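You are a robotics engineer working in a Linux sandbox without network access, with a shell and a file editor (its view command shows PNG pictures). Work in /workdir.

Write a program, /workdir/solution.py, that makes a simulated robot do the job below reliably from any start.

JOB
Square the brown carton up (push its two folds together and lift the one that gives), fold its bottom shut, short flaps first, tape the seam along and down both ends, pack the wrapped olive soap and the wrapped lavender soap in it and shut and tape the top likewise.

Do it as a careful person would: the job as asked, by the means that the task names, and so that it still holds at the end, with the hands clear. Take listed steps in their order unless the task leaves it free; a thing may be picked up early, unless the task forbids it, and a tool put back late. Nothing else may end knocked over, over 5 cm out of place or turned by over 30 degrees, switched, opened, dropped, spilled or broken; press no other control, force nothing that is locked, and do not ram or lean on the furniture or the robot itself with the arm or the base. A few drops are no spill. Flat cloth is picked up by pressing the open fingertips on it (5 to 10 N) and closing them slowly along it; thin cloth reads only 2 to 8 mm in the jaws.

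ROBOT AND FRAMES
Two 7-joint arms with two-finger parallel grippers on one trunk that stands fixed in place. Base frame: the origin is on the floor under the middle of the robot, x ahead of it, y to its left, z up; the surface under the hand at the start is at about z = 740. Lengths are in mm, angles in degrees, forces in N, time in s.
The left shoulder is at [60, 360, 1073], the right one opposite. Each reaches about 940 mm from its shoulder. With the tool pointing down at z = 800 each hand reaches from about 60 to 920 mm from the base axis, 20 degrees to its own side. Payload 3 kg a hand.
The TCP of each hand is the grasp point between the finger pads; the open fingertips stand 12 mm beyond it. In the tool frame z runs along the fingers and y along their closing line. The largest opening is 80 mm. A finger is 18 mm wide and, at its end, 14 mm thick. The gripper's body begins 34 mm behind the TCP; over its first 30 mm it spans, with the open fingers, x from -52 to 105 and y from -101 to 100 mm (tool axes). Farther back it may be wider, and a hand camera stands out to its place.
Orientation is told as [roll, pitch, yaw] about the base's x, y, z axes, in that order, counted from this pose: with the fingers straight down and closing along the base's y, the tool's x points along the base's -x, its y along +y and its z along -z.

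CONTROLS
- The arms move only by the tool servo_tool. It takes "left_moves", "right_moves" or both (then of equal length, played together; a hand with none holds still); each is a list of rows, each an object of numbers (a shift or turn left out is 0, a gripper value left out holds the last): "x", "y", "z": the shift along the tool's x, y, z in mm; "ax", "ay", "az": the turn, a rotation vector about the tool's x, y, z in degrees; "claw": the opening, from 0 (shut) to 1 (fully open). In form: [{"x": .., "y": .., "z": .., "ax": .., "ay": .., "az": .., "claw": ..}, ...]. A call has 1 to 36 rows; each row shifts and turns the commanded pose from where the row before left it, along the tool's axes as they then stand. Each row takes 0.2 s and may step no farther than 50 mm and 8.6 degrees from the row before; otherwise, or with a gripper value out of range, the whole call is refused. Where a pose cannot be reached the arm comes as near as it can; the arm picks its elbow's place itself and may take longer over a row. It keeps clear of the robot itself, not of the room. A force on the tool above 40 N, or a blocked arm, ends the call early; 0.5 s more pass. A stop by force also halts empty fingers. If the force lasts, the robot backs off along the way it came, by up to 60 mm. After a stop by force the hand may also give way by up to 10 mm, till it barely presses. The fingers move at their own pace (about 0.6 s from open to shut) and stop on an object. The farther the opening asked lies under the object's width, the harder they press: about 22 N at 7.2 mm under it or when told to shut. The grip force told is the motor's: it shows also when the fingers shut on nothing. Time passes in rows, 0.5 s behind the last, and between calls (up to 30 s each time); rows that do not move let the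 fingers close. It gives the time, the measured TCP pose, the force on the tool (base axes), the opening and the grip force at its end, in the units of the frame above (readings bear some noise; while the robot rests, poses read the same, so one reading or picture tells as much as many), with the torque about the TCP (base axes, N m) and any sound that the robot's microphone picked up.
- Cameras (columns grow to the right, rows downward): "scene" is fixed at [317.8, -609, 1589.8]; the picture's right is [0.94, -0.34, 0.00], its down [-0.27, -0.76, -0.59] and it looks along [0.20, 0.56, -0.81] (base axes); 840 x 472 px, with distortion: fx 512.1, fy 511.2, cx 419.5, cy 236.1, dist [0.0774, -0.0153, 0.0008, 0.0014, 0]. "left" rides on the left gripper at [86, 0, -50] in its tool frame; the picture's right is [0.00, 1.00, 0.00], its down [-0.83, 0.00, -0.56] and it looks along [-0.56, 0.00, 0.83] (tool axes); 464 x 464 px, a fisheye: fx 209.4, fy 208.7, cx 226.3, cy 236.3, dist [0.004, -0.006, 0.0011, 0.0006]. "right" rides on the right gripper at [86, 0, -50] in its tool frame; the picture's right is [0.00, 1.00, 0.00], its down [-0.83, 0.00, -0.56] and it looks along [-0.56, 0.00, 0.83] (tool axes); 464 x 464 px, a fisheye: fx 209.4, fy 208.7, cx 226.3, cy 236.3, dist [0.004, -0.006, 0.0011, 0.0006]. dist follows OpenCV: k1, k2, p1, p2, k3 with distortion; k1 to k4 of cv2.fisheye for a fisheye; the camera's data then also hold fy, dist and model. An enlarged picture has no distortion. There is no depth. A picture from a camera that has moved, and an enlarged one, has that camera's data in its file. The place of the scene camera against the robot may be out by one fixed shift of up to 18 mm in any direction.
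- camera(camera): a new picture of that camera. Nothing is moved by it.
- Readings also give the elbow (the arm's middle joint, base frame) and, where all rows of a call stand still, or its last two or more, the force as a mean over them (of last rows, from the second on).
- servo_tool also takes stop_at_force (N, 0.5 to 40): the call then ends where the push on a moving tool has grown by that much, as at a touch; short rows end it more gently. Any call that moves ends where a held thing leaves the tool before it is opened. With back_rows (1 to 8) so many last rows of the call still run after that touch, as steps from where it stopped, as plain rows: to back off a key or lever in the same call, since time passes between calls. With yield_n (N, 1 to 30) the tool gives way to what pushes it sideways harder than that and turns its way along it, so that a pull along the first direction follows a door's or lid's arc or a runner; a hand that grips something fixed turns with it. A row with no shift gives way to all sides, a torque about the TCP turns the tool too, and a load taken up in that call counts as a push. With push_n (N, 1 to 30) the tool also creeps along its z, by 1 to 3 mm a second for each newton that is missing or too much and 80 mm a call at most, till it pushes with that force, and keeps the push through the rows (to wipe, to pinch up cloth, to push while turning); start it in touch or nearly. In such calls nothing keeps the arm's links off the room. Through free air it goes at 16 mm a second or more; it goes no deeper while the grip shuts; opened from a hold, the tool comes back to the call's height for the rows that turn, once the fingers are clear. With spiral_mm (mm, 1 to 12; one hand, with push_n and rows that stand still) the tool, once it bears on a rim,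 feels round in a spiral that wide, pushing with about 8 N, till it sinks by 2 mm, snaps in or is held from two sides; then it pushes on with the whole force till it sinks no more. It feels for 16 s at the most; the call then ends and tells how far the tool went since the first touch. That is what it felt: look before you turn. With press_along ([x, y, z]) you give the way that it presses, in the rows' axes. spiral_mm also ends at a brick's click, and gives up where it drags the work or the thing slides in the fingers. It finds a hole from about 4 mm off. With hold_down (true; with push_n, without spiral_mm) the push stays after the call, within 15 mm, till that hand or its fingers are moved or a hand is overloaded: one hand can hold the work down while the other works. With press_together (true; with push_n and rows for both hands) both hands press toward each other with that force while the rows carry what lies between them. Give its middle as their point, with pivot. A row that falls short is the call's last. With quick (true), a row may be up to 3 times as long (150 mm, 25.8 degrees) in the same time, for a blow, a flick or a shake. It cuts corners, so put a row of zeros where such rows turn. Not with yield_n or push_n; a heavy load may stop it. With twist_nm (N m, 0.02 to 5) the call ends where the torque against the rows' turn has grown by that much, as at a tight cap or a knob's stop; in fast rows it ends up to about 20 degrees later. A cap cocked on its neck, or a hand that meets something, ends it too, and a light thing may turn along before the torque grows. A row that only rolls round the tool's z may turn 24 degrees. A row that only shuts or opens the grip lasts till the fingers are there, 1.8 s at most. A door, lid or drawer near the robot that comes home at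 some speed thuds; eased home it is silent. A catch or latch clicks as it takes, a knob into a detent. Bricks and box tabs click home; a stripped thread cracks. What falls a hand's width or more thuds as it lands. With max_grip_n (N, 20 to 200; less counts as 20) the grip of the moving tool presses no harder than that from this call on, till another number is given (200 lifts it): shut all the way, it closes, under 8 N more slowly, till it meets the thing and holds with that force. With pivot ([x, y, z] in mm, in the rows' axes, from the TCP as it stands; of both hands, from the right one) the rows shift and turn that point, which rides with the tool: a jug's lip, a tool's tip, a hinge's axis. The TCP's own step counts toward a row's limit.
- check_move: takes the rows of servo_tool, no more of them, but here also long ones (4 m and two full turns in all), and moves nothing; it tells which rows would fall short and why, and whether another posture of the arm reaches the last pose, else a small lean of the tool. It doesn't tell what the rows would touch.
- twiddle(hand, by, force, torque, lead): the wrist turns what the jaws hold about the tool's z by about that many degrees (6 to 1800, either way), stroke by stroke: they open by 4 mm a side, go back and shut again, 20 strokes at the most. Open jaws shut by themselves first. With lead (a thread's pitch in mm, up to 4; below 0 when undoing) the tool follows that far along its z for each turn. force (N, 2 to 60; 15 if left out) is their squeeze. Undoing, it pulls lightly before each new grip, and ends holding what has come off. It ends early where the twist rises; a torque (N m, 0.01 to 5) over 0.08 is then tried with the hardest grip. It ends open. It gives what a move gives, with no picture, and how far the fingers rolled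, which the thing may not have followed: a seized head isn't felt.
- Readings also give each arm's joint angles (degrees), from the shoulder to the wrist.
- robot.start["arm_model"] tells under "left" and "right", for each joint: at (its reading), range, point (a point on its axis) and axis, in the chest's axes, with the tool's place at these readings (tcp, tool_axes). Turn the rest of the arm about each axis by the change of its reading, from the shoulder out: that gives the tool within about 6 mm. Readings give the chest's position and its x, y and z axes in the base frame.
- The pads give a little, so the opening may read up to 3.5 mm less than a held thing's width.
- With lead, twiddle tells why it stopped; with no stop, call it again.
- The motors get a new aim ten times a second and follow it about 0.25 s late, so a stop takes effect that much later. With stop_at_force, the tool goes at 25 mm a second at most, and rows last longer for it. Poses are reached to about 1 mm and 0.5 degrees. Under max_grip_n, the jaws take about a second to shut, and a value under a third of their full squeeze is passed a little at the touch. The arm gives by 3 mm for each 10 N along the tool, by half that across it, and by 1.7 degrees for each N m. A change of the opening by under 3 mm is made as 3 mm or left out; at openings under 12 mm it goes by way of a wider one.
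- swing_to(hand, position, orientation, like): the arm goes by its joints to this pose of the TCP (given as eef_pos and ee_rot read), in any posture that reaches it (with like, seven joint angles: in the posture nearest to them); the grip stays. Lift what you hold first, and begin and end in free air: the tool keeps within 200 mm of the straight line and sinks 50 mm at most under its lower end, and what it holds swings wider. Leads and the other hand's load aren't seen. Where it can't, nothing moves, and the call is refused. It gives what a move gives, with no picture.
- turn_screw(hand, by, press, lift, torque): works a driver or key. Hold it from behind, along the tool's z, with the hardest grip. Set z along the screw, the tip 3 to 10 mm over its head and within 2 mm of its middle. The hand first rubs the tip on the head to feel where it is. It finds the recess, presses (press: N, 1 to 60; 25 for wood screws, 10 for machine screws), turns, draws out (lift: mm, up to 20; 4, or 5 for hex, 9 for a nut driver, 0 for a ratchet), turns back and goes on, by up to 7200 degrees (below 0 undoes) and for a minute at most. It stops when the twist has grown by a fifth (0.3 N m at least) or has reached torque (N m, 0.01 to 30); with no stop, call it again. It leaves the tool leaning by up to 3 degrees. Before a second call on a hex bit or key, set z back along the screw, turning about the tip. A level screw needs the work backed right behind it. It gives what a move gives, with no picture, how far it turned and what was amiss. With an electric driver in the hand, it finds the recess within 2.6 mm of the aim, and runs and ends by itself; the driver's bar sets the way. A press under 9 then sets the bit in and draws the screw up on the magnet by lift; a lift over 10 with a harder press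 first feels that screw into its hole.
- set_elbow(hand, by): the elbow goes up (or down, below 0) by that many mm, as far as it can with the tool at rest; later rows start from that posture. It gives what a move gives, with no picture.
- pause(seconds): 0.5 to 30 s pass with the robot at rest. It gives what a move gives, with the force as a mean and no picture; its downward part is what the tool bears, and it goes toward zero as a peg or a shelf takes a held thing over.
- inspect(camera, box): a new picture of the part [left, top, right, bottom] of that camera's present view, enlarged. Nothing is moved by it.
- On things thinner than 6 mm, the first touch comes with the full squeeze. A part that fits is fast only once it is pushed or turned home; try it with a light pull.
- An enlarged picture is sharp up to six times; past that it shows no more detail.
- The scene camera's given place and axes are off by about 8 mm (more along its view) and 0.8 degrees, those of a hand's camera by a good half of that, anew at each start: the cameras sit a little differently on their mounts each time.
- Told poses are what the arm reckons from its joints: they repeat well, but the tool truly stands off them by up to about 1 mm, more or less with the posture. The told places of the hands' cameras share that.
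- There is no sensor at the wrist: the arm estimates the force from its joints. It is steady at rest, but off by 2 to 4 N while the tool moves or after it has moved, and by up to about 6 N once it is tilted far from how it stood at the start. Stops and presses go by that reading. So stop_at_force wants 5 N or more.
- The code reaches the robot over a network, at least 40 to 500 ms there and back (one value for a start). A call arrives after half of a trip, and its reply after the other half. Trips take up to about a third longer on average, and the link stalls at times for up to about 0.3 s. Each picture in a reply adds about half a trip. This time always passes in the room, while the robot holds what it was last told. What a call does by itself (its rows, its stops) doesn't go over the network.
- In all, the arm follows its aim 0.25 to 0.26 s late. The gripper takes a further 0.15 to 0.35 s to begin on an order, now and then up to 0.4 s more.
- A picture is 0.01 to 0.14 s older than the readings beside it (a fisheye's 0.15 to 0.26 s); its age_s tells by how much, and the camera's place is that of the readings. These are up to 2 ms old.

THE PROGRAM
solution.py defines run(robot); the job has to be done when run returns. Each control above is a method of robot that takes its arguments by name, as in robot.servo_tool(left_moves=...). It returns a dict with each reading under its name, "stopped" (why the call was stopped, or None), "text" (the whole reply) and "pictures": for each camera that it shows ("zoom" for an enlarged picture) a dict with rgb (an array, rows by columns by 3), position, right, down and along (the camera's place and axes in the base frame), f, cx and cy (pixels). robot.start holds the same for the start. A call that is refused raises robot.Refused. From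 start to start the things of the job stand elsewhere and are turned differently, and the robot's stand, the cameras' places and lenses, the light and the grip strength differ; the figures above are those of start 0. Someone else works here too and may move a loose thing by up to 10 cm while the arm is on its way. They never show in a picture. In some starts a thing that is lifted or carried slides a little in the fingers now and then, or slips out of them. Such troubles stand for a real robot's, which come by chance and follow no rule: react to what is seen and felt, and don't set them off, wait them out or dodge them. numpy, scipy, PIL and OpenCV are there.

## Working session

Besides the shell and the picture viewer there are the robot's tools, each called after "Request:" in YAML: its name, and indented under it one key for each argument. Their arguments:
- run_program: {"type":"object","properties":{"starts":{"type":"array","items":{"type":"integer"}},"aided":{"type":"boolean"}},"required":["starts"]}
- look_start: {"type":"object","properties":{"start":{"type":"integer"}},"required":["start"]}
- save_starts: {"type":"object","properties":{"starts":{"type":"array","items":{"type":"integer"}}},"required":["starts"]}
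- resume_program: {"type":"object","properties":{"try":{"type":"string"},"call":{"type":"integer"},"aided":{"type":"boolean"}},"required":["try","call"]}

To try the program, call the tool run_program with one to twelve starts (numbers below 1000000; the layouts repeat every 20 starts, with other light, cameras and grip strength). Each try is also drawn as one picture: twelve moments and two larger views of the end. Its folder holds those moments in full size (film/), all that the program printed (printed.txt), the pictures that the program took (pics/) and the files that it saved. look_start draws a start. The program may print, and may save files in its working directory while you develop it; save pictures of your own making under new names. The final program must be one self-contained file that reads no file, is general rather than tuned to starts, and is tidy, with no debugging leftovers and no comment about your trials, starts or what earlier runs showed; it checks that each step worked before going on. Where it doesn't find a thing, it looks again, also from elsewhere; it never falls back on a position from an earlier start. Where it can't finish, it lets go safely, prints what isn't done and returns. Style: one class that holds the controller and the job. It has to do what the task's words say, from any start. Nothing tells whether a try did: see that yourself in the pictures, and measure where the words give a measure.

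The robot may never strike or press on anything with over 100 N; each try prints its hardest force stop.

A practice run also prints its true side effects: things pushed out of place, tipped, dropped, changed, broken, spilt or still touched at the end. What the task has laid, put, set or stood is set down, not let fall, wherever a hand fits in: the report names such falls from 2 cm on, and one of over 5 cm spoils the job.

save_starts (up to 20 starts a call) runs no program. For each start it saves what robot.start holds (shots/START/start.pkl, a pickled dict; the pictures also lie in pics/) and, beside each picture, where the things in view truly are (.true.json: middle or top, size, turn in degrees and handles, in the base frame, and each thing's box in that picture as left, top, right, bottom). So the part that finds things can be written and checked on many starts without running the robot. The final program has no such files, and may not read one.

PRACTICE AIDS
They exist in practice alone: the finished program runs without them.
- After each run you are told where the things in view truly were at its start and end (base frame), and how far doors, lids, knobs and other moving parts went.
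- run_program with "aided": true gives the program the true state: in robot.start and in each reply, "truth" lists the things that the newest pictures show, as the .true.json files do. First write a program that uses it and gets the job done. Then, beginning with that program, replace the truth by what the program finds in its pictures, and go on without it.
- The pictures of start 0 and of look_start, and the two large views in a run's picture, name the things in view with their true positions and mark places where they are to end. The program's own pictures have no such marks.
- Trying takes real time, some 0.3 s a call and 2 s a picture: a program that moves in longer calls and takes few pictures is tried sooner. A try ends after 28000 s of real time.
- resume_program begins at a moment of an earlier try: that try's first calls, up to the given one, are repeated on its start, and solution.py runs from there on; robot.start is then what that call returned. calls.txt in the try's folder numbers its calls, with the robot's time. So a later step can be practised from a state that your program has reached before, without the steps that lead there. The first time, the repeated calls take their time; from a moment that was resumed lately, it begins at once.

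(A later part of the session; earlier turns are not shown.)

```bash
cd /workdir; cat src/c_survey.py; cat dev/p.sh dev/s.sh dev/dbg.py
```

```text
    # ---- finding the things and making room ----

    def overview(self, count=1):
        """Views of the whole table from up to three places for each hand."""
        views, stands = [], ((500, 240, 1160, 0, 0), (480, 230, 1090, 45, -12), (620, 300, 1120, 90, 28))
        for x, y, z, turn, lean in stands[:count]:
            poses = [(vec(x, side * y - 40, z), rot(Z, side * (90 - turn)) @ leaning(hand, lean))
                     for hand, side in HANDS.items()]
            self.move(*([pose] for pose in poses), opening=80)
            views += self.look(*HANDS)
        return views

    def survey(self):
        views = [self.view(hand, self.robot.start['pictures'][hand]) for hand in HANDS]
        self.both([[self.shifted(hand, -30, 30 * side, 70) for hand, side in HANDS.items()]])
        views = self.calibrate(views + self.overview(3))[2:]
        for _ in range(3):
            self.carton, self.gun = self.find_flat(views), self.find_gun(views[1::2])
            self.soaps = {name: self.find_soap(views, name) for name in ('olive', 'lavender')}
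            if all(thing is not None for thing in (self.carton, self.gun, *self.soaps.values())):
                break
            views = self.overview(3)
        else:
            raise RuntimeError('the carton, the tape gun and both soaps are not all to be seen')
        self.gun_home = self.gun
        self.map_table(views)
        self.spot = self.choose_spot()
        self.sweep = [self.carton]
        for _ in range(3):
            self.sweep += list(self.route_flat(self.sweep[-1]))
        dbg_survey(self)  #D

    def map_table(self, views):
        """For each cell of the map: how far it lies within the table's edge, and how far from what must stay."""
        hits, seen = self.plan(views, ['table'], TABLE)
        bare = cv2.morphologyEx((hits > 0.4 * seen).astype(np.uint8), cv2.MORPH_OPEN, np.ones((4, 4)))
        free = blobs(bare)[0]
        front = np.percentile([free[free[:, 1] == y, 0].min() for y in np.unique(free[:, 1]) if abs(y) < 350], 25)
        side = np.median([free[free[:, 0] == x, 1].max() for x in np.unique(free[:, 0]) if front < x < front + 300])
        top = ((MAP_X[:, None] >= front) & (MAP_Y[None, :] <= side)).astype(np.uint8)
        gun = footprint([placed(self.gun, block((-153, 153), (-62, 62), [0]))])
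        loose = footprint(flat_shape(self.carton) + [np.vstack(soap_shape(soap)) for soap in self.soaps.values()])
        known = bare | cv2.dilate(loose, np.ones((11, 11))) | cv2.dilate(gun, np.ones((17, 17)))
        fixed = cv2.morphologyEx(top & (1 - known), cv2.MORPH_OPEN, np.ones((6, 6)))
        self.ground, self.fixtures, self.obstacles = depth(top), depth(1 - fixed), depth(1 - (fixed | gun))
        print('table front', front, 'left', side)  #D

    def choose_spot(self):
        """Where to work: on the table, with room for the gun, and placed and turned so that the right arm can tape."""
        def merit(place):
            square = (*place[:2], 0)
            lack = min(room(self.ground, square, (-113, 113), (-113, 250)) - 20,
                       room(self.fixtures, place, (-130, 195), (-120, 80)) - 15,
                       room(self.fixtures, square, (-130, 130), (-505, 130)) - 15, 0)
            return 10 * lack - 0.3 * abs(place[0] - 560) - 0.3 * abs(place[1] - 110) - max(0, 650 - sum(place[:2]))

        grid = itertools.product(range(450, 661, 10), range(0, 201, 10))
        return max((vec(x, y, np.interp(x, (480, 560), (12, 7))) for x, y in grid), key=merit)

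    def choose_parking(self, name, packing):
        """A place for this soap: out of the way of the work, and where the tilted left hand can take it to pack it.

        The first must hold till the soap is packed, the second only when it is.
        """
        soap = self.soaps[name][:3]
        others = [part for key, place in self.soaps.items() if key != name for part in soap_shape(place)]
        zones = (((-140, 140), (-280, 140)), ((-55, 55), (0, 290)), ((-260, 260), (-60, 60)))
        parts = [placed(self.spot, block(xs, ys, [0])) for xs, ys in zones]
        parts += [np.vstack(flat_shape(place)) for place in self.sweep]
        idle, beside = depth(1 - footprint(parts)), depth(1 - footprint(others))
        carton = placed(self.carton if packing else self.spot, block((-115, 115), (-127, 127), [0]))
        around = depth(1 - footprint([carton]))

        def merit(place):
            wrist = placed(place, (150, 0, 0))[:2]
            reach, wrist_reach = np.linalg.norm(vec(place[:2], wrist) - SHOULDERS['left'], axis=1)
            lack = min(room(self.ground, place, (-60, 60), (-26, 26)) - 12,
                       room(beside, place, (-60, 60), (-55, 55)) - 10,
                       room(self.obstacles, place, (-130, 70), (-105, 105)) - 25, 740 - reach, reach - 345, 0)
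            in_the_way = min(room(idle, place, (-60, 60), (-26, 26)) - 10, 0)
            awkward = min(room(around, place, (-130, 180), (-90, 90)) - 10, 770 - wrist_reach, wrist_reach - reach - 40,
                          room(self.obstacles, place, (0, 180), (-105, 105)) - 25, wrist[1] - self.spot[1] - 210, 0)
            lack += awkward if packing else in_the_way + max(awkward, -10) / 2
            return 20 * lack - 0.3 * np.linalg.norm(place[:2] - soap[:2]) + 160 * np.array_equal(place[:2], soap[:2])

        choices = [vec(x, y, yaw) for x in range(380, 800, 15) for y in range(200, 520, 10) for yaw in (-90, -40, 0)]
        self.last_merit = max(map(merit, choices))  #D
        choices += [soap + (0, 0, turn) for turn in (-180, 0, 180) if -160 < soap[2] + turn < 45]
        return max(choices, key=merit)

    def hover(self, hand, place, ahead=0, height=220, tilt=15):
        position = overhead(hand, placed(place, (ahead, 0, 0)), height)
        self.swing(hand, (position, rot(Z, place[2]) @ rot(Y, tilt) @ TOOL_DOWN))

    def search(self, hand, find, last, ahead=0, retrieve=None):
        """Hold the hand over a thing and find it there; if it is gone, look over the table and try again."""
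        for _ in range(8):
            if last is not None:
                self.hover(hand, last, ahead)
                found = find(self.look(hand))
                if found is not None and np.linalg.norm(found[:2] - last[:2]) < 20:
                    return found
                last = found
            if last is None:
                self.rise()
                last = retrieve() if retrieve else find(self.overview(3))
        raise LookupError('a thing cannot be found any more')

    def rise(self):
        """Take the hands straight up, but not the one with the gun; the left one first lets go of a flap."""
        if 1.5 < self.width('left') < 10:
            self.jaws(40, 'left')
        hands = ['left'] if self.grips('right') else HANDS
        self.move(*([self.lifted(hand, max(1060, self.pose(hand)[0][2] + 1))] for hand in hands), step=25)

    def park(self, hand):
        self.swing(hand, (vec(450, 380 * HANDS[hand], 1100), TOOL_DOWN))

    def see_soap(self, name):
        find = functools.partial(self.find_soap, name=name, yaw=np.clip(self.soaps[name][2], -70, -45))
        self.soaps[name] = self.search('left', find, self.soaps[name])
        print(name, self.soaps[name], dbg_true(f'wrapped {name} soap'))  #D

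    def soap_grip(self, name, place, tilt, foot=TABLE):
        """The left hand across the soap's width. A tilt raises the camera's side, and the grip lies toward it."""
        rotation = rot(Z, place[2]) @ rot(Y, tilt) @ TOOL_DOWN
        point = placed(place, (-0.8 * tilt, 0, self.soaps[name][3] - 7), foot)
        return stretched('left', point, rotation, offset=(0, 0, 0))

    def pick_soap(self, name, tilt):
        """Take a soap up from where it was last seen; tells whether the hand holds it."""
        soap = self.soaps[name]
        grip = self.soap_grip(name, soap, tilt)
        self.swing('left', raised(grip, 200), elbow_out=0.7 * tilt)
        self.go('left', raised(grip, 30), opening=70)
        if not self.feel('left', grip, force=10, step=5):
            self.jaws(0, 'left')
            if abs(self.width('left') - (SOAP[1] + SOAP[2] - soap[3])) < 6:
                if self.move(left=[raised(grip, 50)], step=15) and self.width('left') > 30:
                    return True
        self.let_go('left', 70, 100)
        return False

    def let_go(self, hand, opening, rise):
        self.jaws(opening, hand)
        self.go(hand, self.shifted(hand, 0, 0, rise), step=20)

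    def put_down(self, hand):
        """Lower what a hand holds onto whatever is under it, and let go."""
        self.move(**{hand: [self.lifted(hand, TABLE + 15)]}, stop_at_force=8, step=5)
        self.let_go(hand, min(self.width(hand) + 20, 80), 100)

    def set_soap(self, name, place, tilt):
        """Set the soap that the left hand holds down on the table."""
        grip = self.soap_grip(name, place, tilt)
        if self.glide('left', raised(grip, 50), step=25):
            self.move(left=[raised(grip, 12)], step=15)
        if self.grips('left'):
            self.move(left=[self.lifted('left', grip[0][2] - 1)], stop_at_force=8, step=4)
            self.soaps[name][:3] = place[:3]
        self.let_go('left', 70, 110)

    def park_soap(self, name, packing=False):
        """Move a soap aside unless it lies well; the hand ends over it."""
        for _ in range(6):
            self.see_soap(name)
            soap, goal = self.soaps[name], self.choose_parking(name, packing)
            print('park', name, soap, goal)  #D
            if np.array_equal(goal[:2], soap[:2]):
                soap[:3] = goal
                return
            if self.pick_soap(name, 0):
                self.set_soap(name, goal, 0)
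        raise RuntimeError(f'the {name} soap cannot be set aside')

    def park_soaps(self):
        """Set the soaps aside, the one with more room for the fingers first."""
        def finger_room(name):
            other = next(place for key, place in self.soaps.items() if key != name)
            fingers = placed(self.soaps[name], ((0, -45, 0), (0, 45, 0)))
            body = placed(other, block(np.linspace(-60, 60, 9), (-26, 26), [0]))
            return np.linalg.norm(fingers[:, None] - body, axis=2).min()

        for name in sorted(self.soaps, key=finger_room, reverse=True):
            self.park_soap(name)

#!/bin/sh
# compact view of a run's log: p.sh RUNPREFIX_startN [tail-n]
d=$(ls -d /workdir/runs/${1:-*} | tail -1)
f=$d/log.txt; [ -f $f ] || f=$d/printed.txt
grep -v '^\.\.\.\.' $f | tail -${2:-300} | sed -E 's/\.0([],])/\1/g; s/ +/ /g; s/\. / /g; s/\.\]/]/g; s/the force on the tool changed.*/touch/' | cut -c1-200
#!/bin/sh
# troubles of a batch: s.sh RUN
for d in /workdir/runs/$1*; do echo "#### ${d##*/} $(grep -m1 '^grip' $d/log.txt)"; grep -E 'Trying|FAILED|limit at|left the tool|>>|REFUSED|^tape|grade|packed and' $d/log.txt | grep -v 'heard: snap' | sed -E 's/ +/ /g; s/\.0//g; s/\(the readings.*//; s/; the commanded.*//; s/stopped in //; s/approached as far as the arm can: //' | cut -c1-${2:-130}; done


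import json as _json
np.set_printoptions(precision=1, suppress=True, linewidth=200)
TRUTH = {}
import builtins as _b
def print(*a, **k):
    if 'Fake' in globals(): return _b.print(*a, **k)
    with open('log.txt', 'a') as f: _b.print(*a, file=f)
CALLS = [0]


def dbg_reply(c, control, reply):
    CALLS[0] += 1
    if control in ('servo_tool', 'swing_to'):
        with open('q.txt', 'a') as f: _b.print(CALLS[0], control[:5], round(c.state['clock'], 1), *[f"{h[0]} {c.pose(h)[0].round().astype(int).tolist()} {np.round(c.state[h + '_joint angles']).astype(int).tolist()} {round(c.width(h))}" for h in HANDS], file=f)
    for ln in reply.get('text', '').split('\n'):
        if ln and not ln.startswith(('clock', 'left_', 'right_', 'chest', 'left joints', 'right joints', 'stopped', 'taken', 'stops so far')) and 'times; it has' not in ln and 'hardest press' not in ln and not ln.startswith('heard: rip'):
            print('   >>', CALLS[0], ln[:160])
    if reply.get('stopped'): print('   STOP', CALLS[0], reply['stopped'][:300 if 'limit' in reply['stopped'] else 75], 'FL', c.force('left').round(), 'FR', c.force('right').round())
    t = reply.get('truth')
    if t and control == 'camera':
        for x in (t['things'] if isinstance(t, dict) else t): TRUTH[x['name']] = x


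def dbg_true(name):
    x = TRUTH.get(name)
    return None if x is None else vec(*x['centre'][:2], x['yaw'])


def dbg(c, tag, cam=None):
    s = f"[{CALLS[0]}|{c.state['clock']:.0f}s] {tag}"
    if cam and 'truth' in c.robot.start:
        TRUTH.clear(); c.call('camera', camera=cam); T = TRUTH
        g = lambda n: T.get('brown carton ' + n, {}).get('now', float('nan'))
        k = T.get('brown carton', {})
        s += f" C {k.get('centre')} y{k.get('yaw')} t{k.get('tilt')} W{g('right wall'):.0f}"
        for e in ('bottom', 'top'):
            s += f" {e[0]}:" + ','.join(f"{g(w + ' ' + e + ' flap'):.0f}" for w in ('left', 'right', 'front', 'back'))
    print(s, 'FL', c.force('left').round(), 'FR', c.force('right').round())


def dbg_q(c, tag):
    print(tag, *[f"{h[0]} {c.pose(h)[0].round()} q{np.round(c.state[h + '_joint angles']).astype(int)}" for h in HANDS])


def dbg_save(c, stage):
    d = {}
    for k, v in c.__dict__.items():
        if k in ('robot', 'state', 'heard'): continue
        d[k] = v
    import pickle
    STEP[0] += 1
    pickle.dump(d, open(f'state_{STEP[0]}_{CALLS[0]}.pkl', 'wb'))
    print(f'== {STEP[0]} {stage} call {CALLS[0]}')


def dbg_flat(c):
    t = dbg_true('brown carton')
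    if t is not None:
        t[:2] = placed(t, (75, 0, 0))[:2]; print('flat', c.carton, 'err', wrap(c.carton - t))
    else: print('flat', c.carton)


def dbg_survey(c):
    dbg_flat(c)
    for n, p in list(c.soaps.items()) + [('gun', c.gun)]:
        t = dbg_true('red tape gun' if n == 'gun' else f'wrapped {n} soap')
        print(n, p, 'err', None if t is None else wrap(p[:3] - t, 180))
    print('spot', c.spot, 'leaflet', dbg_true('leaflet'))
    im = np.dstack([(c.ground > 0) * 160, (c.ground > 0) * 160, (c.obstacles < 0) * 255]).astype(np.uint8)
    for part in flat_shape(c.carton) + [np.vstack(soap_shape(s)) for s in c.soaps.values()] + [placed(c.spot, block((-113, 113), (-78, 78), [0]))]:
        cv2.polylines(im, [cv2.convexHull(cells(part))], True, (255, 255, 255))
    cv2.imwrite('map.png', im[::-1, ::-1])


STEP = [0]


def dbg_steps(c, steps):
    a = 0
    if RESUME:
        import pickle, base64, zlib
        a, CALLS[0], blob = RESUME
        c.__dict__.update(pickle.loads(zlib.decompress(base64.b64decode(blob))))
    STEP[0] = a
    return steps[a:int(UNTIL) if UNTIL else None]


def dbg_box():
    """true (x, y, yaw) of the standing carton's middle"""
    T = TRUTH; k = T.get('brown carton')
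    if not k: return None
    P = [T['brown carton ' + w + ' wall']['centre'] for w in ('left', 'right') if 'brown carton ' + w + ' wall' in T]
    if len(P) < 2:
        if 'brown carton back wall' not in T: return None
        P = [k['centre'], T['brown carton back wall']['centre']]
    return vec(*np.mean(P, 0)[:2], k['yaw'])


def dbg_standing(c, found, grade):
    t = dbg_box(); g = lambda n: TRUTH.get('brown carton ' + n, {}).get('now', float('nan'))
    s = '' if t is None else f"err {wrap(found[:3] - t, 180)} W{g('right wall'):.0f}" + ''.join(f" {e[0]}:" + ','.join(f"{g(w + ' ' + e + ' flap'):.0f}" for w in ('left', 'right', 'front', 'back')) for e in ('bottom', 'top'))
    print(f'[{CALLS[0]}] standing', found, round(grade, 2), s)


def dbg_gun(c, tag):
    s = ''
    if 'truth' in c.robot.start:
        TRUTH.pop('red tape gun', None); c.call('camera', camera='right'); g = TRUTH.get('red tape gun'); p, R = c.pose('right'); R = R @ rot(Y, GUN_LEAN)
        if g:
            a, b = vec(*g['centre']), vec(*g['handles'][0]); d = R.T @ (a - b); turn = math.degrees(math.atan2(d[1], -d[0])) - 10.1
            roll = a + R @ rot(Z, -turn) @ rot(Y, math.degrees(math.atan2(d[2], -d[0]))) @ vec(-141.3, -50.3, 3); K = rot(Z, c.carton[2]); O = c.at(0, 0, 0)
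            s = f"true {K.T @ (roll - O)} in-hand {R.T @ (roll - p) - TOOL_DOWN @ (vec(*GUN_ROLLER) - GUN_GRIP)} turn {turn:.1f} pitch {math.degrees(math.atan2(d[2], -d[0])):.1f}"
    print(f'[{CALLS[0]}] {tag}', s, 'FR', c.force('right').round(), 'FL', c.force('left').round(), 'w', c.width('right'), ''.join(s[0] for s in c.heard))


def dbg_fail(c, e):
    import traceback
    _b.print('FAILED', e); print('FAILED', e, [f.name for f in traceback.extract_tb(e.__traceback__)][1:]); dbg_q(c, 'q')
```

```bash
cd /workdir; for s in 110 111; do echo "#### $s"; sh dev/p.sh 076_start$s 400 | sed -n '/== 6/,$p' | head -50; done
```

```text
#### 110
== 6 turning the carton over call 330
[333|677s] spread FL [-1 -2 8] FR [-0 3 8]
[342] standing [569 110.1 5.1 -41.3 43.5 0 -2.1] 0.87 
Trying again, as the long flaps do not stay open.
[351] standing [569 110.5 4.9 -41 -1.9 0 -2.3] 0.89 
[354|708s] spread FL [-2 -2 8] FR [ 1 -0 6]
[363] standing [568.8 111.1 5 -42.9 -41.7 0 -2 ] 0.92 
olive [682.1 361.1 -0.4 40 ] None
park olive [682.1 361.1 -0.4 40 ] [682.1 361.1 -0.4]
 STOP 375 stopped in row 26 (left hand): touch
[375|745s] set 744.5 51.8 FL [ 0 -0 -2] FR [-0 -0 1]
q l [566 134 778] q[ 19 38 12 109 -38 58 -28] r [ 569 -248 1093] q[ 8 -6 4 122 0 64 -78]
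inside [568.6 109.7 -85.4 40 ] None
[388] standing [569 110.7 5 -43.1 -41.4 0 -2 ] 0.86 
lavender [772.9 240.8 -0.5 40 ] None
park lavender [772.9 240.8 -0.5 40 ] [680 350 0]
lavender [680.7 353.5 0.8 40 ] None
park lavender [680.7 353.5 0.8 40 ] [680.7 353.5 0.8]
 STOP 413 stopped in row 18 (left hand): touch
[413|804s] set 783.6 51.8 FL [-0 0 -0] FR [ 1 -1 0]
q l [568 134 817] q[ 19 34 12 110 -36 61 -30] r [ 569 -249 1093] q[ 8 -6 4 122 0 64 -78]
inside [570.1 112.3 -85.7 40 ] None
[426] standing [559.7 120.9 11.1 -42.6 -41.6 0 -2.1] 0.81 
== 7 packing the soaps call 426
q l [741 157 906] q[ 10 45 8 75 -1 69 -62] r [379 83 905] q[ 29 13 26 132 -25 31 -26]
 STOP 428 stopped in row 26 (left hand): the force on the tool passed its limit at 47 N (the readings are from after the stop); the commanded pose is now the measured one FL [-1 1 7] FR [1 1 2]
 STOP 429 stopped in row 6 (left hand): the force on the tool passed its limit at 46 N (the readings are from after the stop); the commanded pose is now the measured one FL [-0 0 7] FR [3 0 0]
Trying again, as the hands do not get through.
[438] standing [556.8 120.2 10.8 -42.3 -41.3 90 -1.7] 0.83 
q l [739 154 906] q[ 8 45 11 75 -3 70 -62] r [374 85 904] q[ 32 13 23 132 -23 31 -27]
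 STOP 440 stopped in row 26 (left hand): the force on the tool passed its limit at 47 N (the readings are from after the stop); the commanded pose is now the measured one FL [-2 0 6] FR [4 1 1]
 STOP 441 stopped in row 6 (left hand): the force on the tool passed its limit at 50 N (the readings are from after the stop); the commanded pose is now the measured one FL [-2 1 7] FR [1 0 3]
Trying again, as the hands do not get through.
[450] standing [554.5 118 11 -43.6 89.3 90 -1.4] 0.68 
 STOP 453 stopped in row 27 (left hand): the force on the tool passed its limit at 42 N (the readings are from after the stop); the commanded pose is now the measured one FL [1 4 2] FR [-1 -3 4]
[454|883s] long FL [-1 17 16] FR [-1 -6 19]
[463] standing [564 72 12 -7.9 -12.5 90 -1.3] 0.87 
Trying again, as the long flaps do not fold in.
[472] standing [563.9 72.5 12 -7.5 -13 90 -1 ] 0.88 
[474|911s] flanked FL [-3 10 4] FR [ 0 -8 -0]
q l [589 173 805] q[ -6 32 16 125 88 43 -150] r [628 -9 805] q[ -7 51 34 101 48 40 -127]
[475|913s] back FL [0 8 2] FR [-1 -8 1]
q l [604 208 805] q[ -8 33 12 122 77 49 -146] r [628 23 805] q[ -5 52 36 101 52 33 -126]
[484] standing [569.6 111.4 6.9 -7 -13.5 90 -1.2] 0.88 
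[487|934s] spread FL [ 0 -1 9] FR [0 1 7]
[496] standing [569.1 110.8 6.8 -39.2 -35.5 90 -0.7] 0.84 
q l [753 133 905] q[ 11 50 10 66 -4 74 -64] r [386 90 906] q[ 29 15 26 130 -26 33 -22]
 STOP 498 stopped in row 26 (left hand): the force on the tool passed its limit at 47 N (the readings are from after the stop); the commanded pose is now the measured one FL [ 0 -1 6] FR [2 1 2]
 STOP 499 stopped in row 5 (left hand): the force on the tool passed its limit at 49 N (the readings are from after the stop); the commanded pose is now the measured one FL [-1 -0 6] FR [ 0 -0 4]
Trying again, as the hands do not get through.
#### 111
== 6 turning the carton over call 219
[222|499s] spread FL [ 1 -2 7] FR [1 2 6]
[231] standing [603.3 109 4.7 -39.8 -39 0 -2.1] 0.96 
olive [603.1 451 -0 40 ] None
park olive [603.1 451 -0 40 ] [603.1 451 -0 ]
 STOP 243 stopped in row 26 (left hand): touch
[243|541s] set 744.4 51.8 FL [ 0 1 -2] FR [ 0 2 -1]
q l [602 132 777] q[ 19 43 12 101 -38 61 -31] r [ 604 -251 1093] q[ 12 0 -1 115 0 65 -79]
inside [603.4 107.4 -85.5 40 ] None
[256] standing [603.4 108.9 4.8 -39.9 -39.4 0 -2.1] 0.91 
lavender [756.2 289.6 -39.5 40 ] None
park lavender [756.2 289.6 -39.5 40 ] [680 350 0]
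lavender [680.3 351.2 -0.4 40 ] None
park lavender [680.3 351.2 -0.4 40 ] [680.3 351.2 -0.4]
 STOP 281 stopped in row 17 (left hand): touch
[281|612s] set 783.7 52.0 FL [ 1 1 -1] FR [ 1 1 -1]
q l [601 133 817] q[ 18 38 13 103 -36 64 -33] r [ 603 -251 1092] q[ 11 0 0 115 0 65 -79]
inside [605 108.8 -85.6 40 ] None
[294] standing [592.1 116.8 13.8 -39 -38.2 0 -2.2] 0.87 
== 7 packing the soaps call 294
q l [772 159 905] q[ 9 52 9 62 -2 75 -60] r [412 72 907] q[ 31 14 20 130 -21 30 -36]
 STOP 296 stopped in row 26 (left hand): the force on the tool passed its limit at 52 N (the readings are from after the stop); the commanded pose is now the measured one FL [-3 1 6] FR [-1 1 2]
 STOP 297 stopped in row 5 (left hand): the force on the tool passed its limit at 49 N (the readings are from after the stop); the commanded pose is now the measured one FL [-1 0 5] FR [0 2 3]
Trying again, as the hands do not get through.
[306] standing [588.6 115.5 13.7 -39 -38.2 90 -2.1] 0.86 
q l [769 158 905] q[ 17 51 -3 63 8 74 -65] r [409 72 905] q[ 34 14 17 131 -20 30 -35]
 STOP 308 stopped in row 26 (left hand): the force on the tool passed its limit at 50 N (the readings are from after the stop); the commanded pose is now the measured one FL [-2 -1 5] FR [0 1 2]
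 STOP 309 stopped in row 5 (left hand): the force on the tool passed its limit at 46 N (the readings are from after the stop); the commanded pose is now the measured one FL [-2 -0 5] FR [2 2 0]
Trying again, as the hands do not get through.
[318] standing [587.2 114.4 13.8 -39.9 -36.7 90 -1.9] 0.86 
q l [768 159 907] q[ 15 50 -1 64 5 74 -64] r [408 70 903] q[ 29 14 22 131 -23 30 -34]
 STOP 320 stopped in row 26 (left hand): the force on the tool passed its limit at 51 N (the readings are from after the stop); the commanded pose is now the measured one FL [-4 2 5] FR [1 1 1]
 STOP 321 stopped in row 5 (left hand): the force on the tool passed its limit at 47 N (the readings are from after the stop); the commanded pose is now the measured one FL [-0 -1 4] FR [ 3 2 -1]
Trying again, as the hands do not get through.
[330] standing [585.3 114.7 13.7 -39.1 -38 90 -2 ] 0.86 
q l [766 158 906] q[ 14 50 0 65 4 74 -63] r [404 69 904] q[ 34 13 17 132 -20 30 -36]
 STOP 332 stopped in row 26 (left hand): the force on the tool passed its limit at 48 N (the readings are from after the stop); the commanded pose is now the measured one FL [-1 1 4] FR [ 3 3 -1]
 STOP 333 stopped in row 5 (left hand): the force on the tool passed its limit at 47 N (the readings are from after the stop); the commanded pose is now the measured one FL [0 1 4] FR [ 2 2 -0]
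Trying again, as the hands do not get through.
[342] standing [583.7 113.7 13.7 -39.5 -38 90 -2.2] 0.86 
q l [762 158 905] q[ 11 50 7 66 0 73 -61] r [406 70 906] q[ 29 14 23 132 -23 30 -33]
 STOP 344 stopped in row 26 (left hand): the force on the tool passed its limit at 46 N (the readings are from after the stop); the commanded pose is now the measured one FL [-0 -0 5] FR [ 2 2 -0]
 STOP 345 stopped in row 5 (left hand): the force on the tool passed its limit at 47 N (the readings are from after the stop); the commanded pose is now the measured one FL [ 0 -0 6] FR [3 2 0]
Trying again, as the hands do not get through.
[354] standing [582.8 113.8 14 -38.5 -38.9 90 -1.9] 0.86 
q l [762 159 906] q[ 10 50 7 66 0 73 -61] r [404 68 904] q[ 28 13 24 132 -23 30 -34]
 STOP 356 stopped in row 26 (left hand): the force on the tool passed its limit at 50 N (the readings are from after the stop); the commanded pose is now the measured one FL [-2 -1 4] FR [2 1 1]
 STOP 357 stopped in row 5 (left hand): the force on the tool passed its limit at 48 N (the readings are from after the stop); the commanded pose is now the measured one FL [-1 0 5] FR [1 1 1]
FAILED the hands do not get through ['fold_flaps', 'persist', 'attempt', 'fold_short_flaps', 'both', 'need']
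q l [709 145 841] q[ 10 46 9 83 0 62 -60] r [460 82 818] q[ 32 30 15 121 -34 24 -30]
```

```bash
cd /workdir; for d in runs/076_start* runs/071_start*; do echo "#### $d"; sh dev/p.sh ${d##*/} 500 | sed -n '/== 6/,/== 7/p' | grep -E 'standing|inside|\] set|^park' | cut -c1-110; done
```

```text
#### runs/076_start100
[333] standing [562.2 104.6 5.4 -40.6 -40.5 0 -2 ] 0.95 
park olive [426.3 310.6 -89.7 40 ] [425 340 0]
park olive [490.5 346.6 -89.2 40 ] [485 350 0]
park olive [482.4 350.3 0.3 40 ] [482.4 350.3 0.3]
[369|873s] set 743.0 51.9 FL [ 2 -0 -1] FR [-0 0 -1]
inside [561.2 101.7 -84.8 40 ] None
[382] standing [562.1 104.6 5.3 -40.6 -40.2 0 -2.1] 0.9 
park lavender [664.6 358.8 0 40 ] [664.6 358.8 0 ]
[402] standing [562.2 104.7 5.3 -40.6 -40.5 0 -2.1] 0.9 
inside [648.8 339.6 3.4 40 ] None
inside [661.8 358.9 1 40 ] None
park lavender [662.4 358 0.2 40 ] [662.4 358 0.2]
[417|966s] set 783.4 51.9 FL [ 1 1 -1] FR [ 0 1 -0]
inside [563 102.6 -84.3 40 ] None
[430] standing [562.2 104.8 5.4 -40.4 -40.4 0 -2.1] 0.87 
#### runs/076_start101
[265] standing [565.9 106.8 6.1 -40 -36.4 0 -2.4] 0.93 
park olive [663.3 458.6 0.3 40 ] [663.3 458.6 0.3]
[277|526s] set 744.1 51.9 FL [ 0 -1 0] FR [1 1 0]
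inside [564.3 103 -84 40 ] None
[290] standing [565.5 107.1 6.1 -39.5 -36.3 0 -2.2] 0.87 
park lavender [676.5 359.6 0.3 40 ] [676.5 359.6 0.3]
[302|564s] set 784.7 51.9 FL [ 0 -1 -1] FR [ 2 -1 0]
inside [564.5 103.6 -84 40 ] None
[315] standing [565.7 106.9 6.2 -39.7 -36.7 0 -1.9] 0.85 
#### runs/076_start102
[242] standing [564.7 111.6 6.2 -40.2 -39.7 0 -0.9] 0.96 
park olive [667.2 361.8 -0 40 ] [667.2 361.8 -0 ]
[254|492s] set 744.1 51.9 FL [-1 1 0] FR [-1 1 -1]
inside [563.3 111.4 -84 40 ] None
[267] standing [564.8 111.8 6.1 -40 -39.3 0 -1 ] 0.9 
park lavender [773.3 242.3 0 40 ] [680 360 0]
park lavender [679.7 361.6 -0.2 40 ] [679.7 361.6 -0.2]
[300] standing [564.8 112 6.3 -39.7 -39.9 0 -0.8] 0.9 
inside None None
inside [670.1 340.8 -2.7 40 ] None
park lavender [668.1 325.5 -10.7 40 ] [665 360 0]
park lavender [666.1 361.3 -0 40 ] [666.1 361.3 -0 ]
[339] standing [552.5 89.7 -0.1 -65.2 -39.8 0 -1.1] 0.87 
inside [650.7 344.4 1.4 40 ] None
inside [662.7 364.3 -1.4 40 ] None
park lavender [660.9 362.5 -0.4 40 ] [660.9 362.5 -0.4]
[354|641s] set 784.0 51.9 FL [ 0 -0 -1] FR [-0 2 0]
inside [553.6 91.9 -90.2 40 ] None
[367] standing [552.8 90 0 -65.6 -38.8 0 -1.2] 0.84 
#### runs/076_start103
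[284] standing [568.5 111.4 6.4 -40.5 -40.8 0 -1.5] 0.94 
park lavender [667.4 460.4 -0.2 40 ] [667.4 460.4 -0.2]
[296|610s] set 743.8 52.0 FL [1 2 3] FR [-2 0 -0]
inside [568.7 110.4 -83.9 40 ] None
[309] standing [568.5 111.2 6.3 -40.9 -35.9 0 -1.5] 0.88 
park olive [680.3 360.5 0.2 40 ] [680.3 360.5 0.2]
[321|654s] set 783.1 52.0 FL [-1 2 -2] FR [-1 -1 -1]
inside [568.7 112.7 -83.7 40 ] None
[334] standing [568.5 111.3 6.4 -40.6 -40.3 0 -1.4] 0.87 
#### runs/076_start110
[342] standing [569 110.1 5.1 -41.3 43.5 0 -2.1] 0.87 
[351] standing [569 110.5 4.9 -41 -1.9 0 -2.3] 0.89 
[363] standing [568.8 111.1 5 -42.9 -41.7 0 -2 ] 0.92 
park olive [682.1 361.1 -0.4 40 ] [682.1 361.1 -0.4]
[375|745s] set 744.5 51.8 FL [ 0 -0 -2] FR [-0 -0 1]
inside [568.6 109.7 -85.4 40 ] None
[388] standing [569 110.7 5 -43.1 -41.4 0 -2 ] 0.86 
park lavender [772.9 240.8 -0.5 40 ] [680 350 0]
park lavender [680.7 353.5 0.8 40 ] [680.7 353.5 0.8]
[413|804s] set 783.6 51.8 FL [-0 0 -0] FR [ 1 -1 0]
inside [570.1 112.3 -85.7 40 ] None
[426] standing [559.7 120.9 11.1 -42.6 -41.6 0 -2.1] 0.81 
#### runs/076_start111
[231] standing [603.3 109 4.7 -39.8 -39 0 -2.1] 0.96 
park olive [603.1 451 -0 40 ] [603.1 451 -0 ]
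[243|541s] set 744.4 51.8 FL [ 0 1 -2] FR [ 0 2 -1]
inside [603.4 107.4 -85.5 40 ] None
[256] standing [603.4 108.9 4.8 -39.9 -39.4 0 -2.1] 0.91 
park lavender [756.2 289.6 -39.5 40 ] [680 350 0]
park lavender [680.3 351.2 -0.4 40 ] [680.3 351.2 -0.4]
[281|612s] set 783.7 52.0 FL [ 1 1 -1] FR [ 1 1 -1]
inside [605 108.8 -85.6 40 ] None
[294] standing [592.1 116.8 13.8 -39 -38.2 0 -2.2] 0.87 
#### runs/076_start112
[438] standing [560.9 109.8 5.6 -41.2 -37.3 0 -1.5] 0.96 
park olive [665.1 358.1 -0.4 40 ] [665.1 358.1 -0.4]
[450|968s] set 743.7 51.8 FL [-2 -1 -1] FR [ 1 -0 1]
inside [559.6 106.4 -84.4 40 ] None
[463] standing [561.1 109.8 5.6 -41 -37.5 0 -1.6] 0.91 
park lavender [770.7 240.9 -0.3 40 ] [680 350 0]
park lavender [681.1 348.9 -0 40 ] [681.1 348.9 -0 ]
[496] standing [560.6 110.1 5.5 -40.4 -37.6 0 -1.6] 0.91 
inside [655.8 335.5 5.5 40 ] None
inside [671.8 353.1 2.5 40 ] None
park lavender [670.6 347.6 0.1 40 ] [670.6 347.6 0.1]
[511|1073s] set 784.0 51.8 FL [ 1 -1 -2] FR [1 0 1]
inside [560.1 107.2 -84.8 40 ] None
[524] standing [560.9 110 5.6 -40.7 -37.3 0 -1.6] 0.88 
#### runs/076_start113
[232] standing [558.7 108.9 5.5 -42 -40.3 0 -2 ] 0.97 
park olive [663.4 362.8 -0.2 40 ] [663.4 362.8 -0.2]
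[244|534s] set 744.2 51.8 FL [ 1 -1 -1] FR [ 0 0 -1]
inside [558.1 108.2 -84.3 40 ] None
[257] standing [558.3 108.8 5.4 -42.1 -40 0 -2.1] 0.91 
park lavender [665.6 462.7 0.8 40 ] [665.6 462.7 0.8]
[269|578s] set 782.5 52.2 FL [-2 -0 -2] FR [-1 1 -0]
inside [558.2 109.1 -85.7 40 ] None
[282] standing [558.7 109.1 5.5 -41.8 -40 0 -1.8] 0.88 
#### runs/076_start114
[233] standing [464 199.3 11.2 -40.8 -39.4 0 -2 ] 0.94 
park olive [542.7 445 0.3 40 ] [542.7 445 0.3]
[245|557s] set 743.3 51.9 FL [-2 -1 -1] FR [1 0 0]
inside [463.5 197 -79.4 40 ] None
[258] standing [462.7 195.5 10.6 -41.3 -39.2 0 -2 ] 0.88 
park lavender [679.2 448.1 -0.3 40 ] [679.2 448.1 -0.3]
[270|606s] set 782.5 51.9 FL [-2 -0 -2] FR [-2 -1 1]
inside [463.3 193.1 -79.3 40 ] None
[283] standing [462.8 195.8 10.7 -41.1 -38.9 0 -1.8] 0.85 
#### runs/076_start87
[234] standing [562.5 110.1 5.8 -40.4 -38.5 0 -1.7] 0.97 
park olive [410.8 309 -89.8 40 ] [410 350 0]
park olive [409.7 349.2 0.3 40 ] [409.7 349.2 0.3]
[266] standing [562.6 110.1 5.7 -40.5 -38.7 0 -1.8] 0.97 
inside None None
inside None None
park olive [389.8 353.3 -10.9 40 ] [410 350 0]
park olive [410 348.8 0.1 40 ] [410 348.8 0.1]
[297|626s] set 743.8 51.8 FL [ 1 -3 -2] FR [ 0 1 -0]
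inside [563.1 107.9 -84.2 40 ] None
[310] standing [562.4 110.2 5.8 -40.2 -38.9 0 -1.7] 0.91 
park lavender [664.7 359 1.4 40 ] [664.7 359 1.4]
[322|673s] set 784.1 51.8 FL [-0 -3 -2] FR [-1 -0 -2]
inside [563.4 108.5 -84.4 40 ] None
[335] standing [562.6 110.2 5.8 -40.2 -38.8 0 -1.8] 0.88 
#### runs/076_start95
[233] standing [522.8 133.6 9 -39.6 -34.7 0 -1.8] 0.93 
park olive [622.9 381.7 0.4 40 ] [622.9 381.7 0.4]
[245|485s] set 743.7 51.9 FL [ 1 0 -2] FR [-0 -0 0]
inside [523.8 132.8 -81.7 40 ] None
[258] standing [522.7 133.6 8.8 -39.8 -34.5 0 -1.7] 0.88 
park lavender [727.4 281.4 0.7 40 ] [665 380 0]
park lavender [665.5 382 -0.1 40 ] [665.5 382 -0.1]
[283|545s] set 783.7 51.9 FL [-1 1 -3] FR [-0 -0 0]
inside [524.1 134.6 -80.7 40 ] None
[296] standing [522.7 133.3 8.8 -39.9 -34.4 0 -1.9] 0.84 
#### runs/076_start99
[275] standing [472.3 177.6 10.8 -39.9 -39.4 0 -1.6] 0.93 
park olive [423.1 510.5 0.3 40 ] [423.1 510.5 0.3]
[287|548s] set 744.5 51.8 FL [-3 0 -2] FR [ 1 -0 -0]
inside [474.9 173.7 -79 40 ] None
[300] standing [472.2 177.3 10.6 -40.2 -38.8 0 -2 ] 0.88 
park lavender [559.5 441.4 -0.2 40 ] [559.5 441.4 -0.2]
[312|588s] set 784.0 51.8 FL [-2 2 0] FR [-1 0 -1]
inside [474.7 174.3 -79.4 40 ] None
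[325] standing [472.4 177.1 10.7 -40.4 -38.7 0 -1.8] 0.85 
#### runs/071_start84
[224] standing [535 116.3 8.8 -41.9 -39.8 0 -1.6] 0.95 
park olive [423.9 309.2 -90.2 40 ] [455 360 0]
park olive [455.4 361.3 0.2 40 ] [455.4 361.3 0.2]
[250|494s] set 743.4 51.9 FL [-0 -0 -2] FR [ 0 -1 1]
inside [535 116.4 -81 40 ] None
[260] standing [535.1 116.5 8.7 -41.6 -40.1 0 -1.6] 0.89 
park lavender [665.3 362.9 0.1 40 ] [665.3 362.9 0.1]
[273|535s] set 783.7 51.9 FL [ 0 -1 -0] FR [-1 -2 -0]
inside [533.7 116.3 -81.2 40 ] None
[283] standing [534.9 116.3 8.7 -41.7 -40 0 -1.8] 0.86 
#### runs/071_start85
[209] standing [542.3 100.2 11.6 -40.7 -38.5 0 -1.6] 0.96 
park olive [484.2 438.3 -0.1 40 ] [484.2 438.3 -0.1]
[222|457s] set 743.5 51.9 FL [ 3 -1 -1] FR [ 1 2 -1]
inside [542.5 96.1 -78.4 40 ] None
[232] standing [542.3 100.6 11.4 -40.5 -38.5 0 -1.8] 0.91 
park lavender [679.8 359.6 0.1 40 ] [679.8 359.6 0.1]
[245|496s] set 783.4 51.9 FL [ 2 -0 -2] FR [ 3 1 -3]
inside [542 98.9 -78.9 40 ] None
[255] standing [542.4 100.2 11.8 -41 -38.3 0 -1.3] 0.88 
#### runs/071_start86
[374] standing [568.6 107.7 4.8 -42.9 -38.8 0 -2.5] 0.95 
park olive [544.2 450.9 0.3 40 ] [544.2 450.9 0.3]
[387|759s] set 744.5 51.8 FL [-1 -3 2] FR [ 2 -0 1]
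inside [565.9 104.1 -85.5 40 ] None
[397] standing [568.6 108.1 4.8 -42.6 -39.1 0 -2.6] 0.9 
park lavender [681.4 361 0.3 40 ] [681.4 361 0.3]
[410|796s] set 784.5 51.8 FL [-0 -2 2] FR [ 1 -0 -1]
inside [564.9 106.8 -85.3 40 ] None
[420] standing [568.7 107.8 5 -42.4 -39.5 0 -2.5] 0.87 
#### runs/071_start87
[211] standing [553.5 110.2 17.2 -41.3 -40 0 -0.6] 0.95 
park olive [412.9 309.4 -90.1 40 ] [410 360 0]
park olive [410.4 360.3 -0.2 40 ] [410.4 360.3 -0.2]
[237|532s] set 743.5 51.8 FL [ 1 -3 -0] FR [0 0 1]
inside [554.5 109.7 -73.8 40 ] None
[247] standing [553.3 110.4 17.3 -41.2 -40.3 0 -0.5] 0.9 
park lavender [664.3 361.2 -0.2 40 ] [664.3 361.2 -0.2]
[260|576s] set 783.9 51.8 FL [ 0 -3 -1] FR [ 0 1 -2]
inside [555.9 110.7 -72.9 40 ] None
[270] standing [553.5 110.5 17.3 -40.9 -40.4 0 -0.5] 0.85 
#### runs/071_start88
[222] standing [551.6 111.7 12.6 -40.9 -40.5 0 -1.5] 0.95 
park olive [412.3 310.8 -90 40 ] [410 360 0]
park olive [412 360.9 0.4 40 ] [412 360.9 0.4]
[248|542s] set 744.1 51.8 FL [-0 0 -4] FR [-2 1 0]
inside [554.4 113.3 -77.6 40 ] None
[258] standing [551.5 111.9 12.6 -41 -40.2 0 -1.6] 0.89 
park lavender [668.5 361.6 0.3 40 ] [668.5 361.6 0.3]
[271|586s] set 784.5 51.8 FL [ 1 -2 -4] FR [ 1 0 -0]
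inside [553.4 110.7 -77.9 40 ] None
[281] standing [551.5 112.2 12.4 -40.9 -40.3 0 -1.4] 0.84 
#### runs/071_start89
[210] standing [538.7 107 8.9 -40.8 -40.6 0 -2.6] 0.94 
park olive [408 440.4 0 40 ] [408 440.4 0 ]
[227] standing [538.5 107.1 9 -41.2 -40.8 0 -2.4] 0.95 
inside None None
inside None None
park olive [405 448.9 0.2 40 ] [405 448.9 0.2]
[243|498s] set 744.2 51.8 FL [ 1 -3 -6] FR [ 1 0 -1]
inside [537 104.1 -81.3 40 ] None
[253] standing [538.5 107 9.1 -40.5 -40.8 0 -2.4] 0.89 
park lavender [649.6 360.1 -0.1 40 ] [649.6 360.1 -0.1]
[270] standing [538.4 107.2 8.9 -40.4 -40.7 0 -2.4] 0.9 
inside [624.7 346.3 2.2 40 ] None
inside [640.3 367.6 -0.1 40 ] None
park lavender [639 362.5 -1.8 40 ] [639 362.5 -1.8]
[286|570s] set 784.0 51.8 FL [-0 1 -2] FR [-2 0 -0]
inside [537.4 104.3 -81.6 40 ] None
[296] standing [538.4 107.2 9 -40.7 -40.8 0 -2.5] 0.86 
#### runs/071_start94
[213] standing [431 214.1 18.6 -45.3 -41.7 0 -1.9] 0.92 
park olive [530.1 452.3 -1.7 40 ] [470 460 0]
park olive [469.8 460.3 0.1 40 ] [469.8 460.3 0.1]
[239|480s] set 747.1 51.8 FL [-2 1 2] FR [1 0 1]
inside [430.4 209.9 -71.5 40 ] None
[249] standing [420.1 214.8 28.4 -40.4 -41.4 0 -1.4] 0.88 
park lavender [663.6 449.2 -0.3 40 ] [663.6 449.2 -0.3]
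[262|520s] set 786.8 51.8 FL [-2 -2 -2] FR [-0 1 1]
inside [416.4 211.6 -61.6 40 ] None
[272] standing [420.1 214.9 28.7 -40.5 -41.8 0 -1.2] 0.82 
#### runs/071_start95
[211] standing [513.2 133.3 15.8 11.3 -33.6 0 -1.4] 0.88 
[217] standing [513.4 132.9 15.8 11 -33.2 0 -1.3] 0.88 
[226] standing [513.2 132.6 15.6 13 -41.5 0 -1.4] 0.86 
[232] standing [513.3 132.5 15.7 13.6 -41.6 0 -1.5] 0.86 
[241] standing [513 132.4 15.5 14.7 -43.3 0 -1.2] 0.86 
[247] standing [513.1 132.4 15.4 13.7 -43.2 0 -1.4] 0.87 
[256] standing [512.6 132.4 15.3 13.4 -33.4 0 -1.6] 0.86 
#### runs/071_start96
[211] standing [541.3 103.5 15.4 -38.3 -38.2 0 -0.2] 0.93 
park olive [499.6 439.5 0.5 40 ] [499.6 439.5 0.5]
[224|466s] set 744.1 51.8 FL [-2 -0 -1] FR [ 1 1 -1]
inside [543.4 101.4 -74.7 40 ] None
[234] standing [540.8 103.8 15 -37.7 -37.2 0 -0.7] 0.88 
park lavender [680.5 359.9 1.4 40 ] [680.5 359.9 1.4]
[247|506s] set 784.0 51.8 FL [-2 1 -2] FR [1 0 1]
inside [542.6 101.9 -74.7 40 ] None
[257] standing [541.2 103.9 15 -37.2 -37.7 0 -0.8] 0.84 
#### runs/071_start97
[209] standing [550.8 108.9 12.8 -41.5 -40.1 0 -1 ] 0.94 
park olive [501.6 440.1 -0 40 ] [501.6 440.1 -0 ]
[225] standing [551.2 108.5 12.7 -42 -40 0 -1.2] 0.94 
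inside None None
inside None None
park olive [452.3 456 0.3 40 ] [452.3 456 0.3]
[244|534s] set 744.3 51.8 FL [ 1 -0 -3] FR [-1 1 -1]
inside [552.8 107.8 -78.1 40 ] None
[254] standing [551 108.3 12.8 -42 -40 0 -0.9] 0.89 
park lavender [664.5 360.3 0.2 40 ] [664.5 360.3 0.2]
[267|579s] set 783.2 51.8 FL [ 1 0 -1] FR [-1 2 -0]
inside [552 108.9 -77.3 40 ] None
[277] standing [550.9 108.6 12.5 -41.6 -39.9 0 -1.2] 0.85 
#### runs/071_start98
[212] standing [546.1 111.8 10 -43 -39.3 0 -2.4] 0.93 
park olive [425.1 309.5 -90.1 40 ] [455 360 0]
park olive [453.6 358.7 0.3 40 ] [453.6 358.7 0.3]
[238|548s] set 743.9 52.1 FL [-1 -1 -1] FR [-0 -0 -1]
inside [543.6 108.6 -80 40 ] None
[248] standing [546 111.8 10.2 -43.3 -39.5 0 -2.3] 0.88 
park lavender [680.4 358.9 0.3 40 ] [680.4 358.9 0.3]
[261|595s] set 783.7 52.1 FL [-0 1 -1] FR [1 1 0]
inside [544.8 109.9 -79.6 40 ] None
[271] standing [546.2 111.6 10.3 -42.6 -39.9 0 -1.9] 0.84 
#### runs/071_start99
[296] standing [459.8 197 22.3 4.8 -34.2 0 -2.4] 0.92 
[302] standing [460.2 196.7 21.9 3.5 -34.1 0 -2.9] 0.92 
[311] standing [459.5 196.2 21.7 7.4 -34.2 0 -2.9] 0.92 
[317] standing [459.9 196.1 21.3 5.7 -34.2 0 -2.8] 0.91 
[326] standing [460 196.4 21.5 9.5 -34.3 0 -2.9] 0.9 
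[332] standing [460 196.6 21.5 10.4 -34.4 0 -3.2] 0.9 
[341] standing [459.7 196.7 21.2 10.3 -34.4 0 -2.7] 0.9 
```

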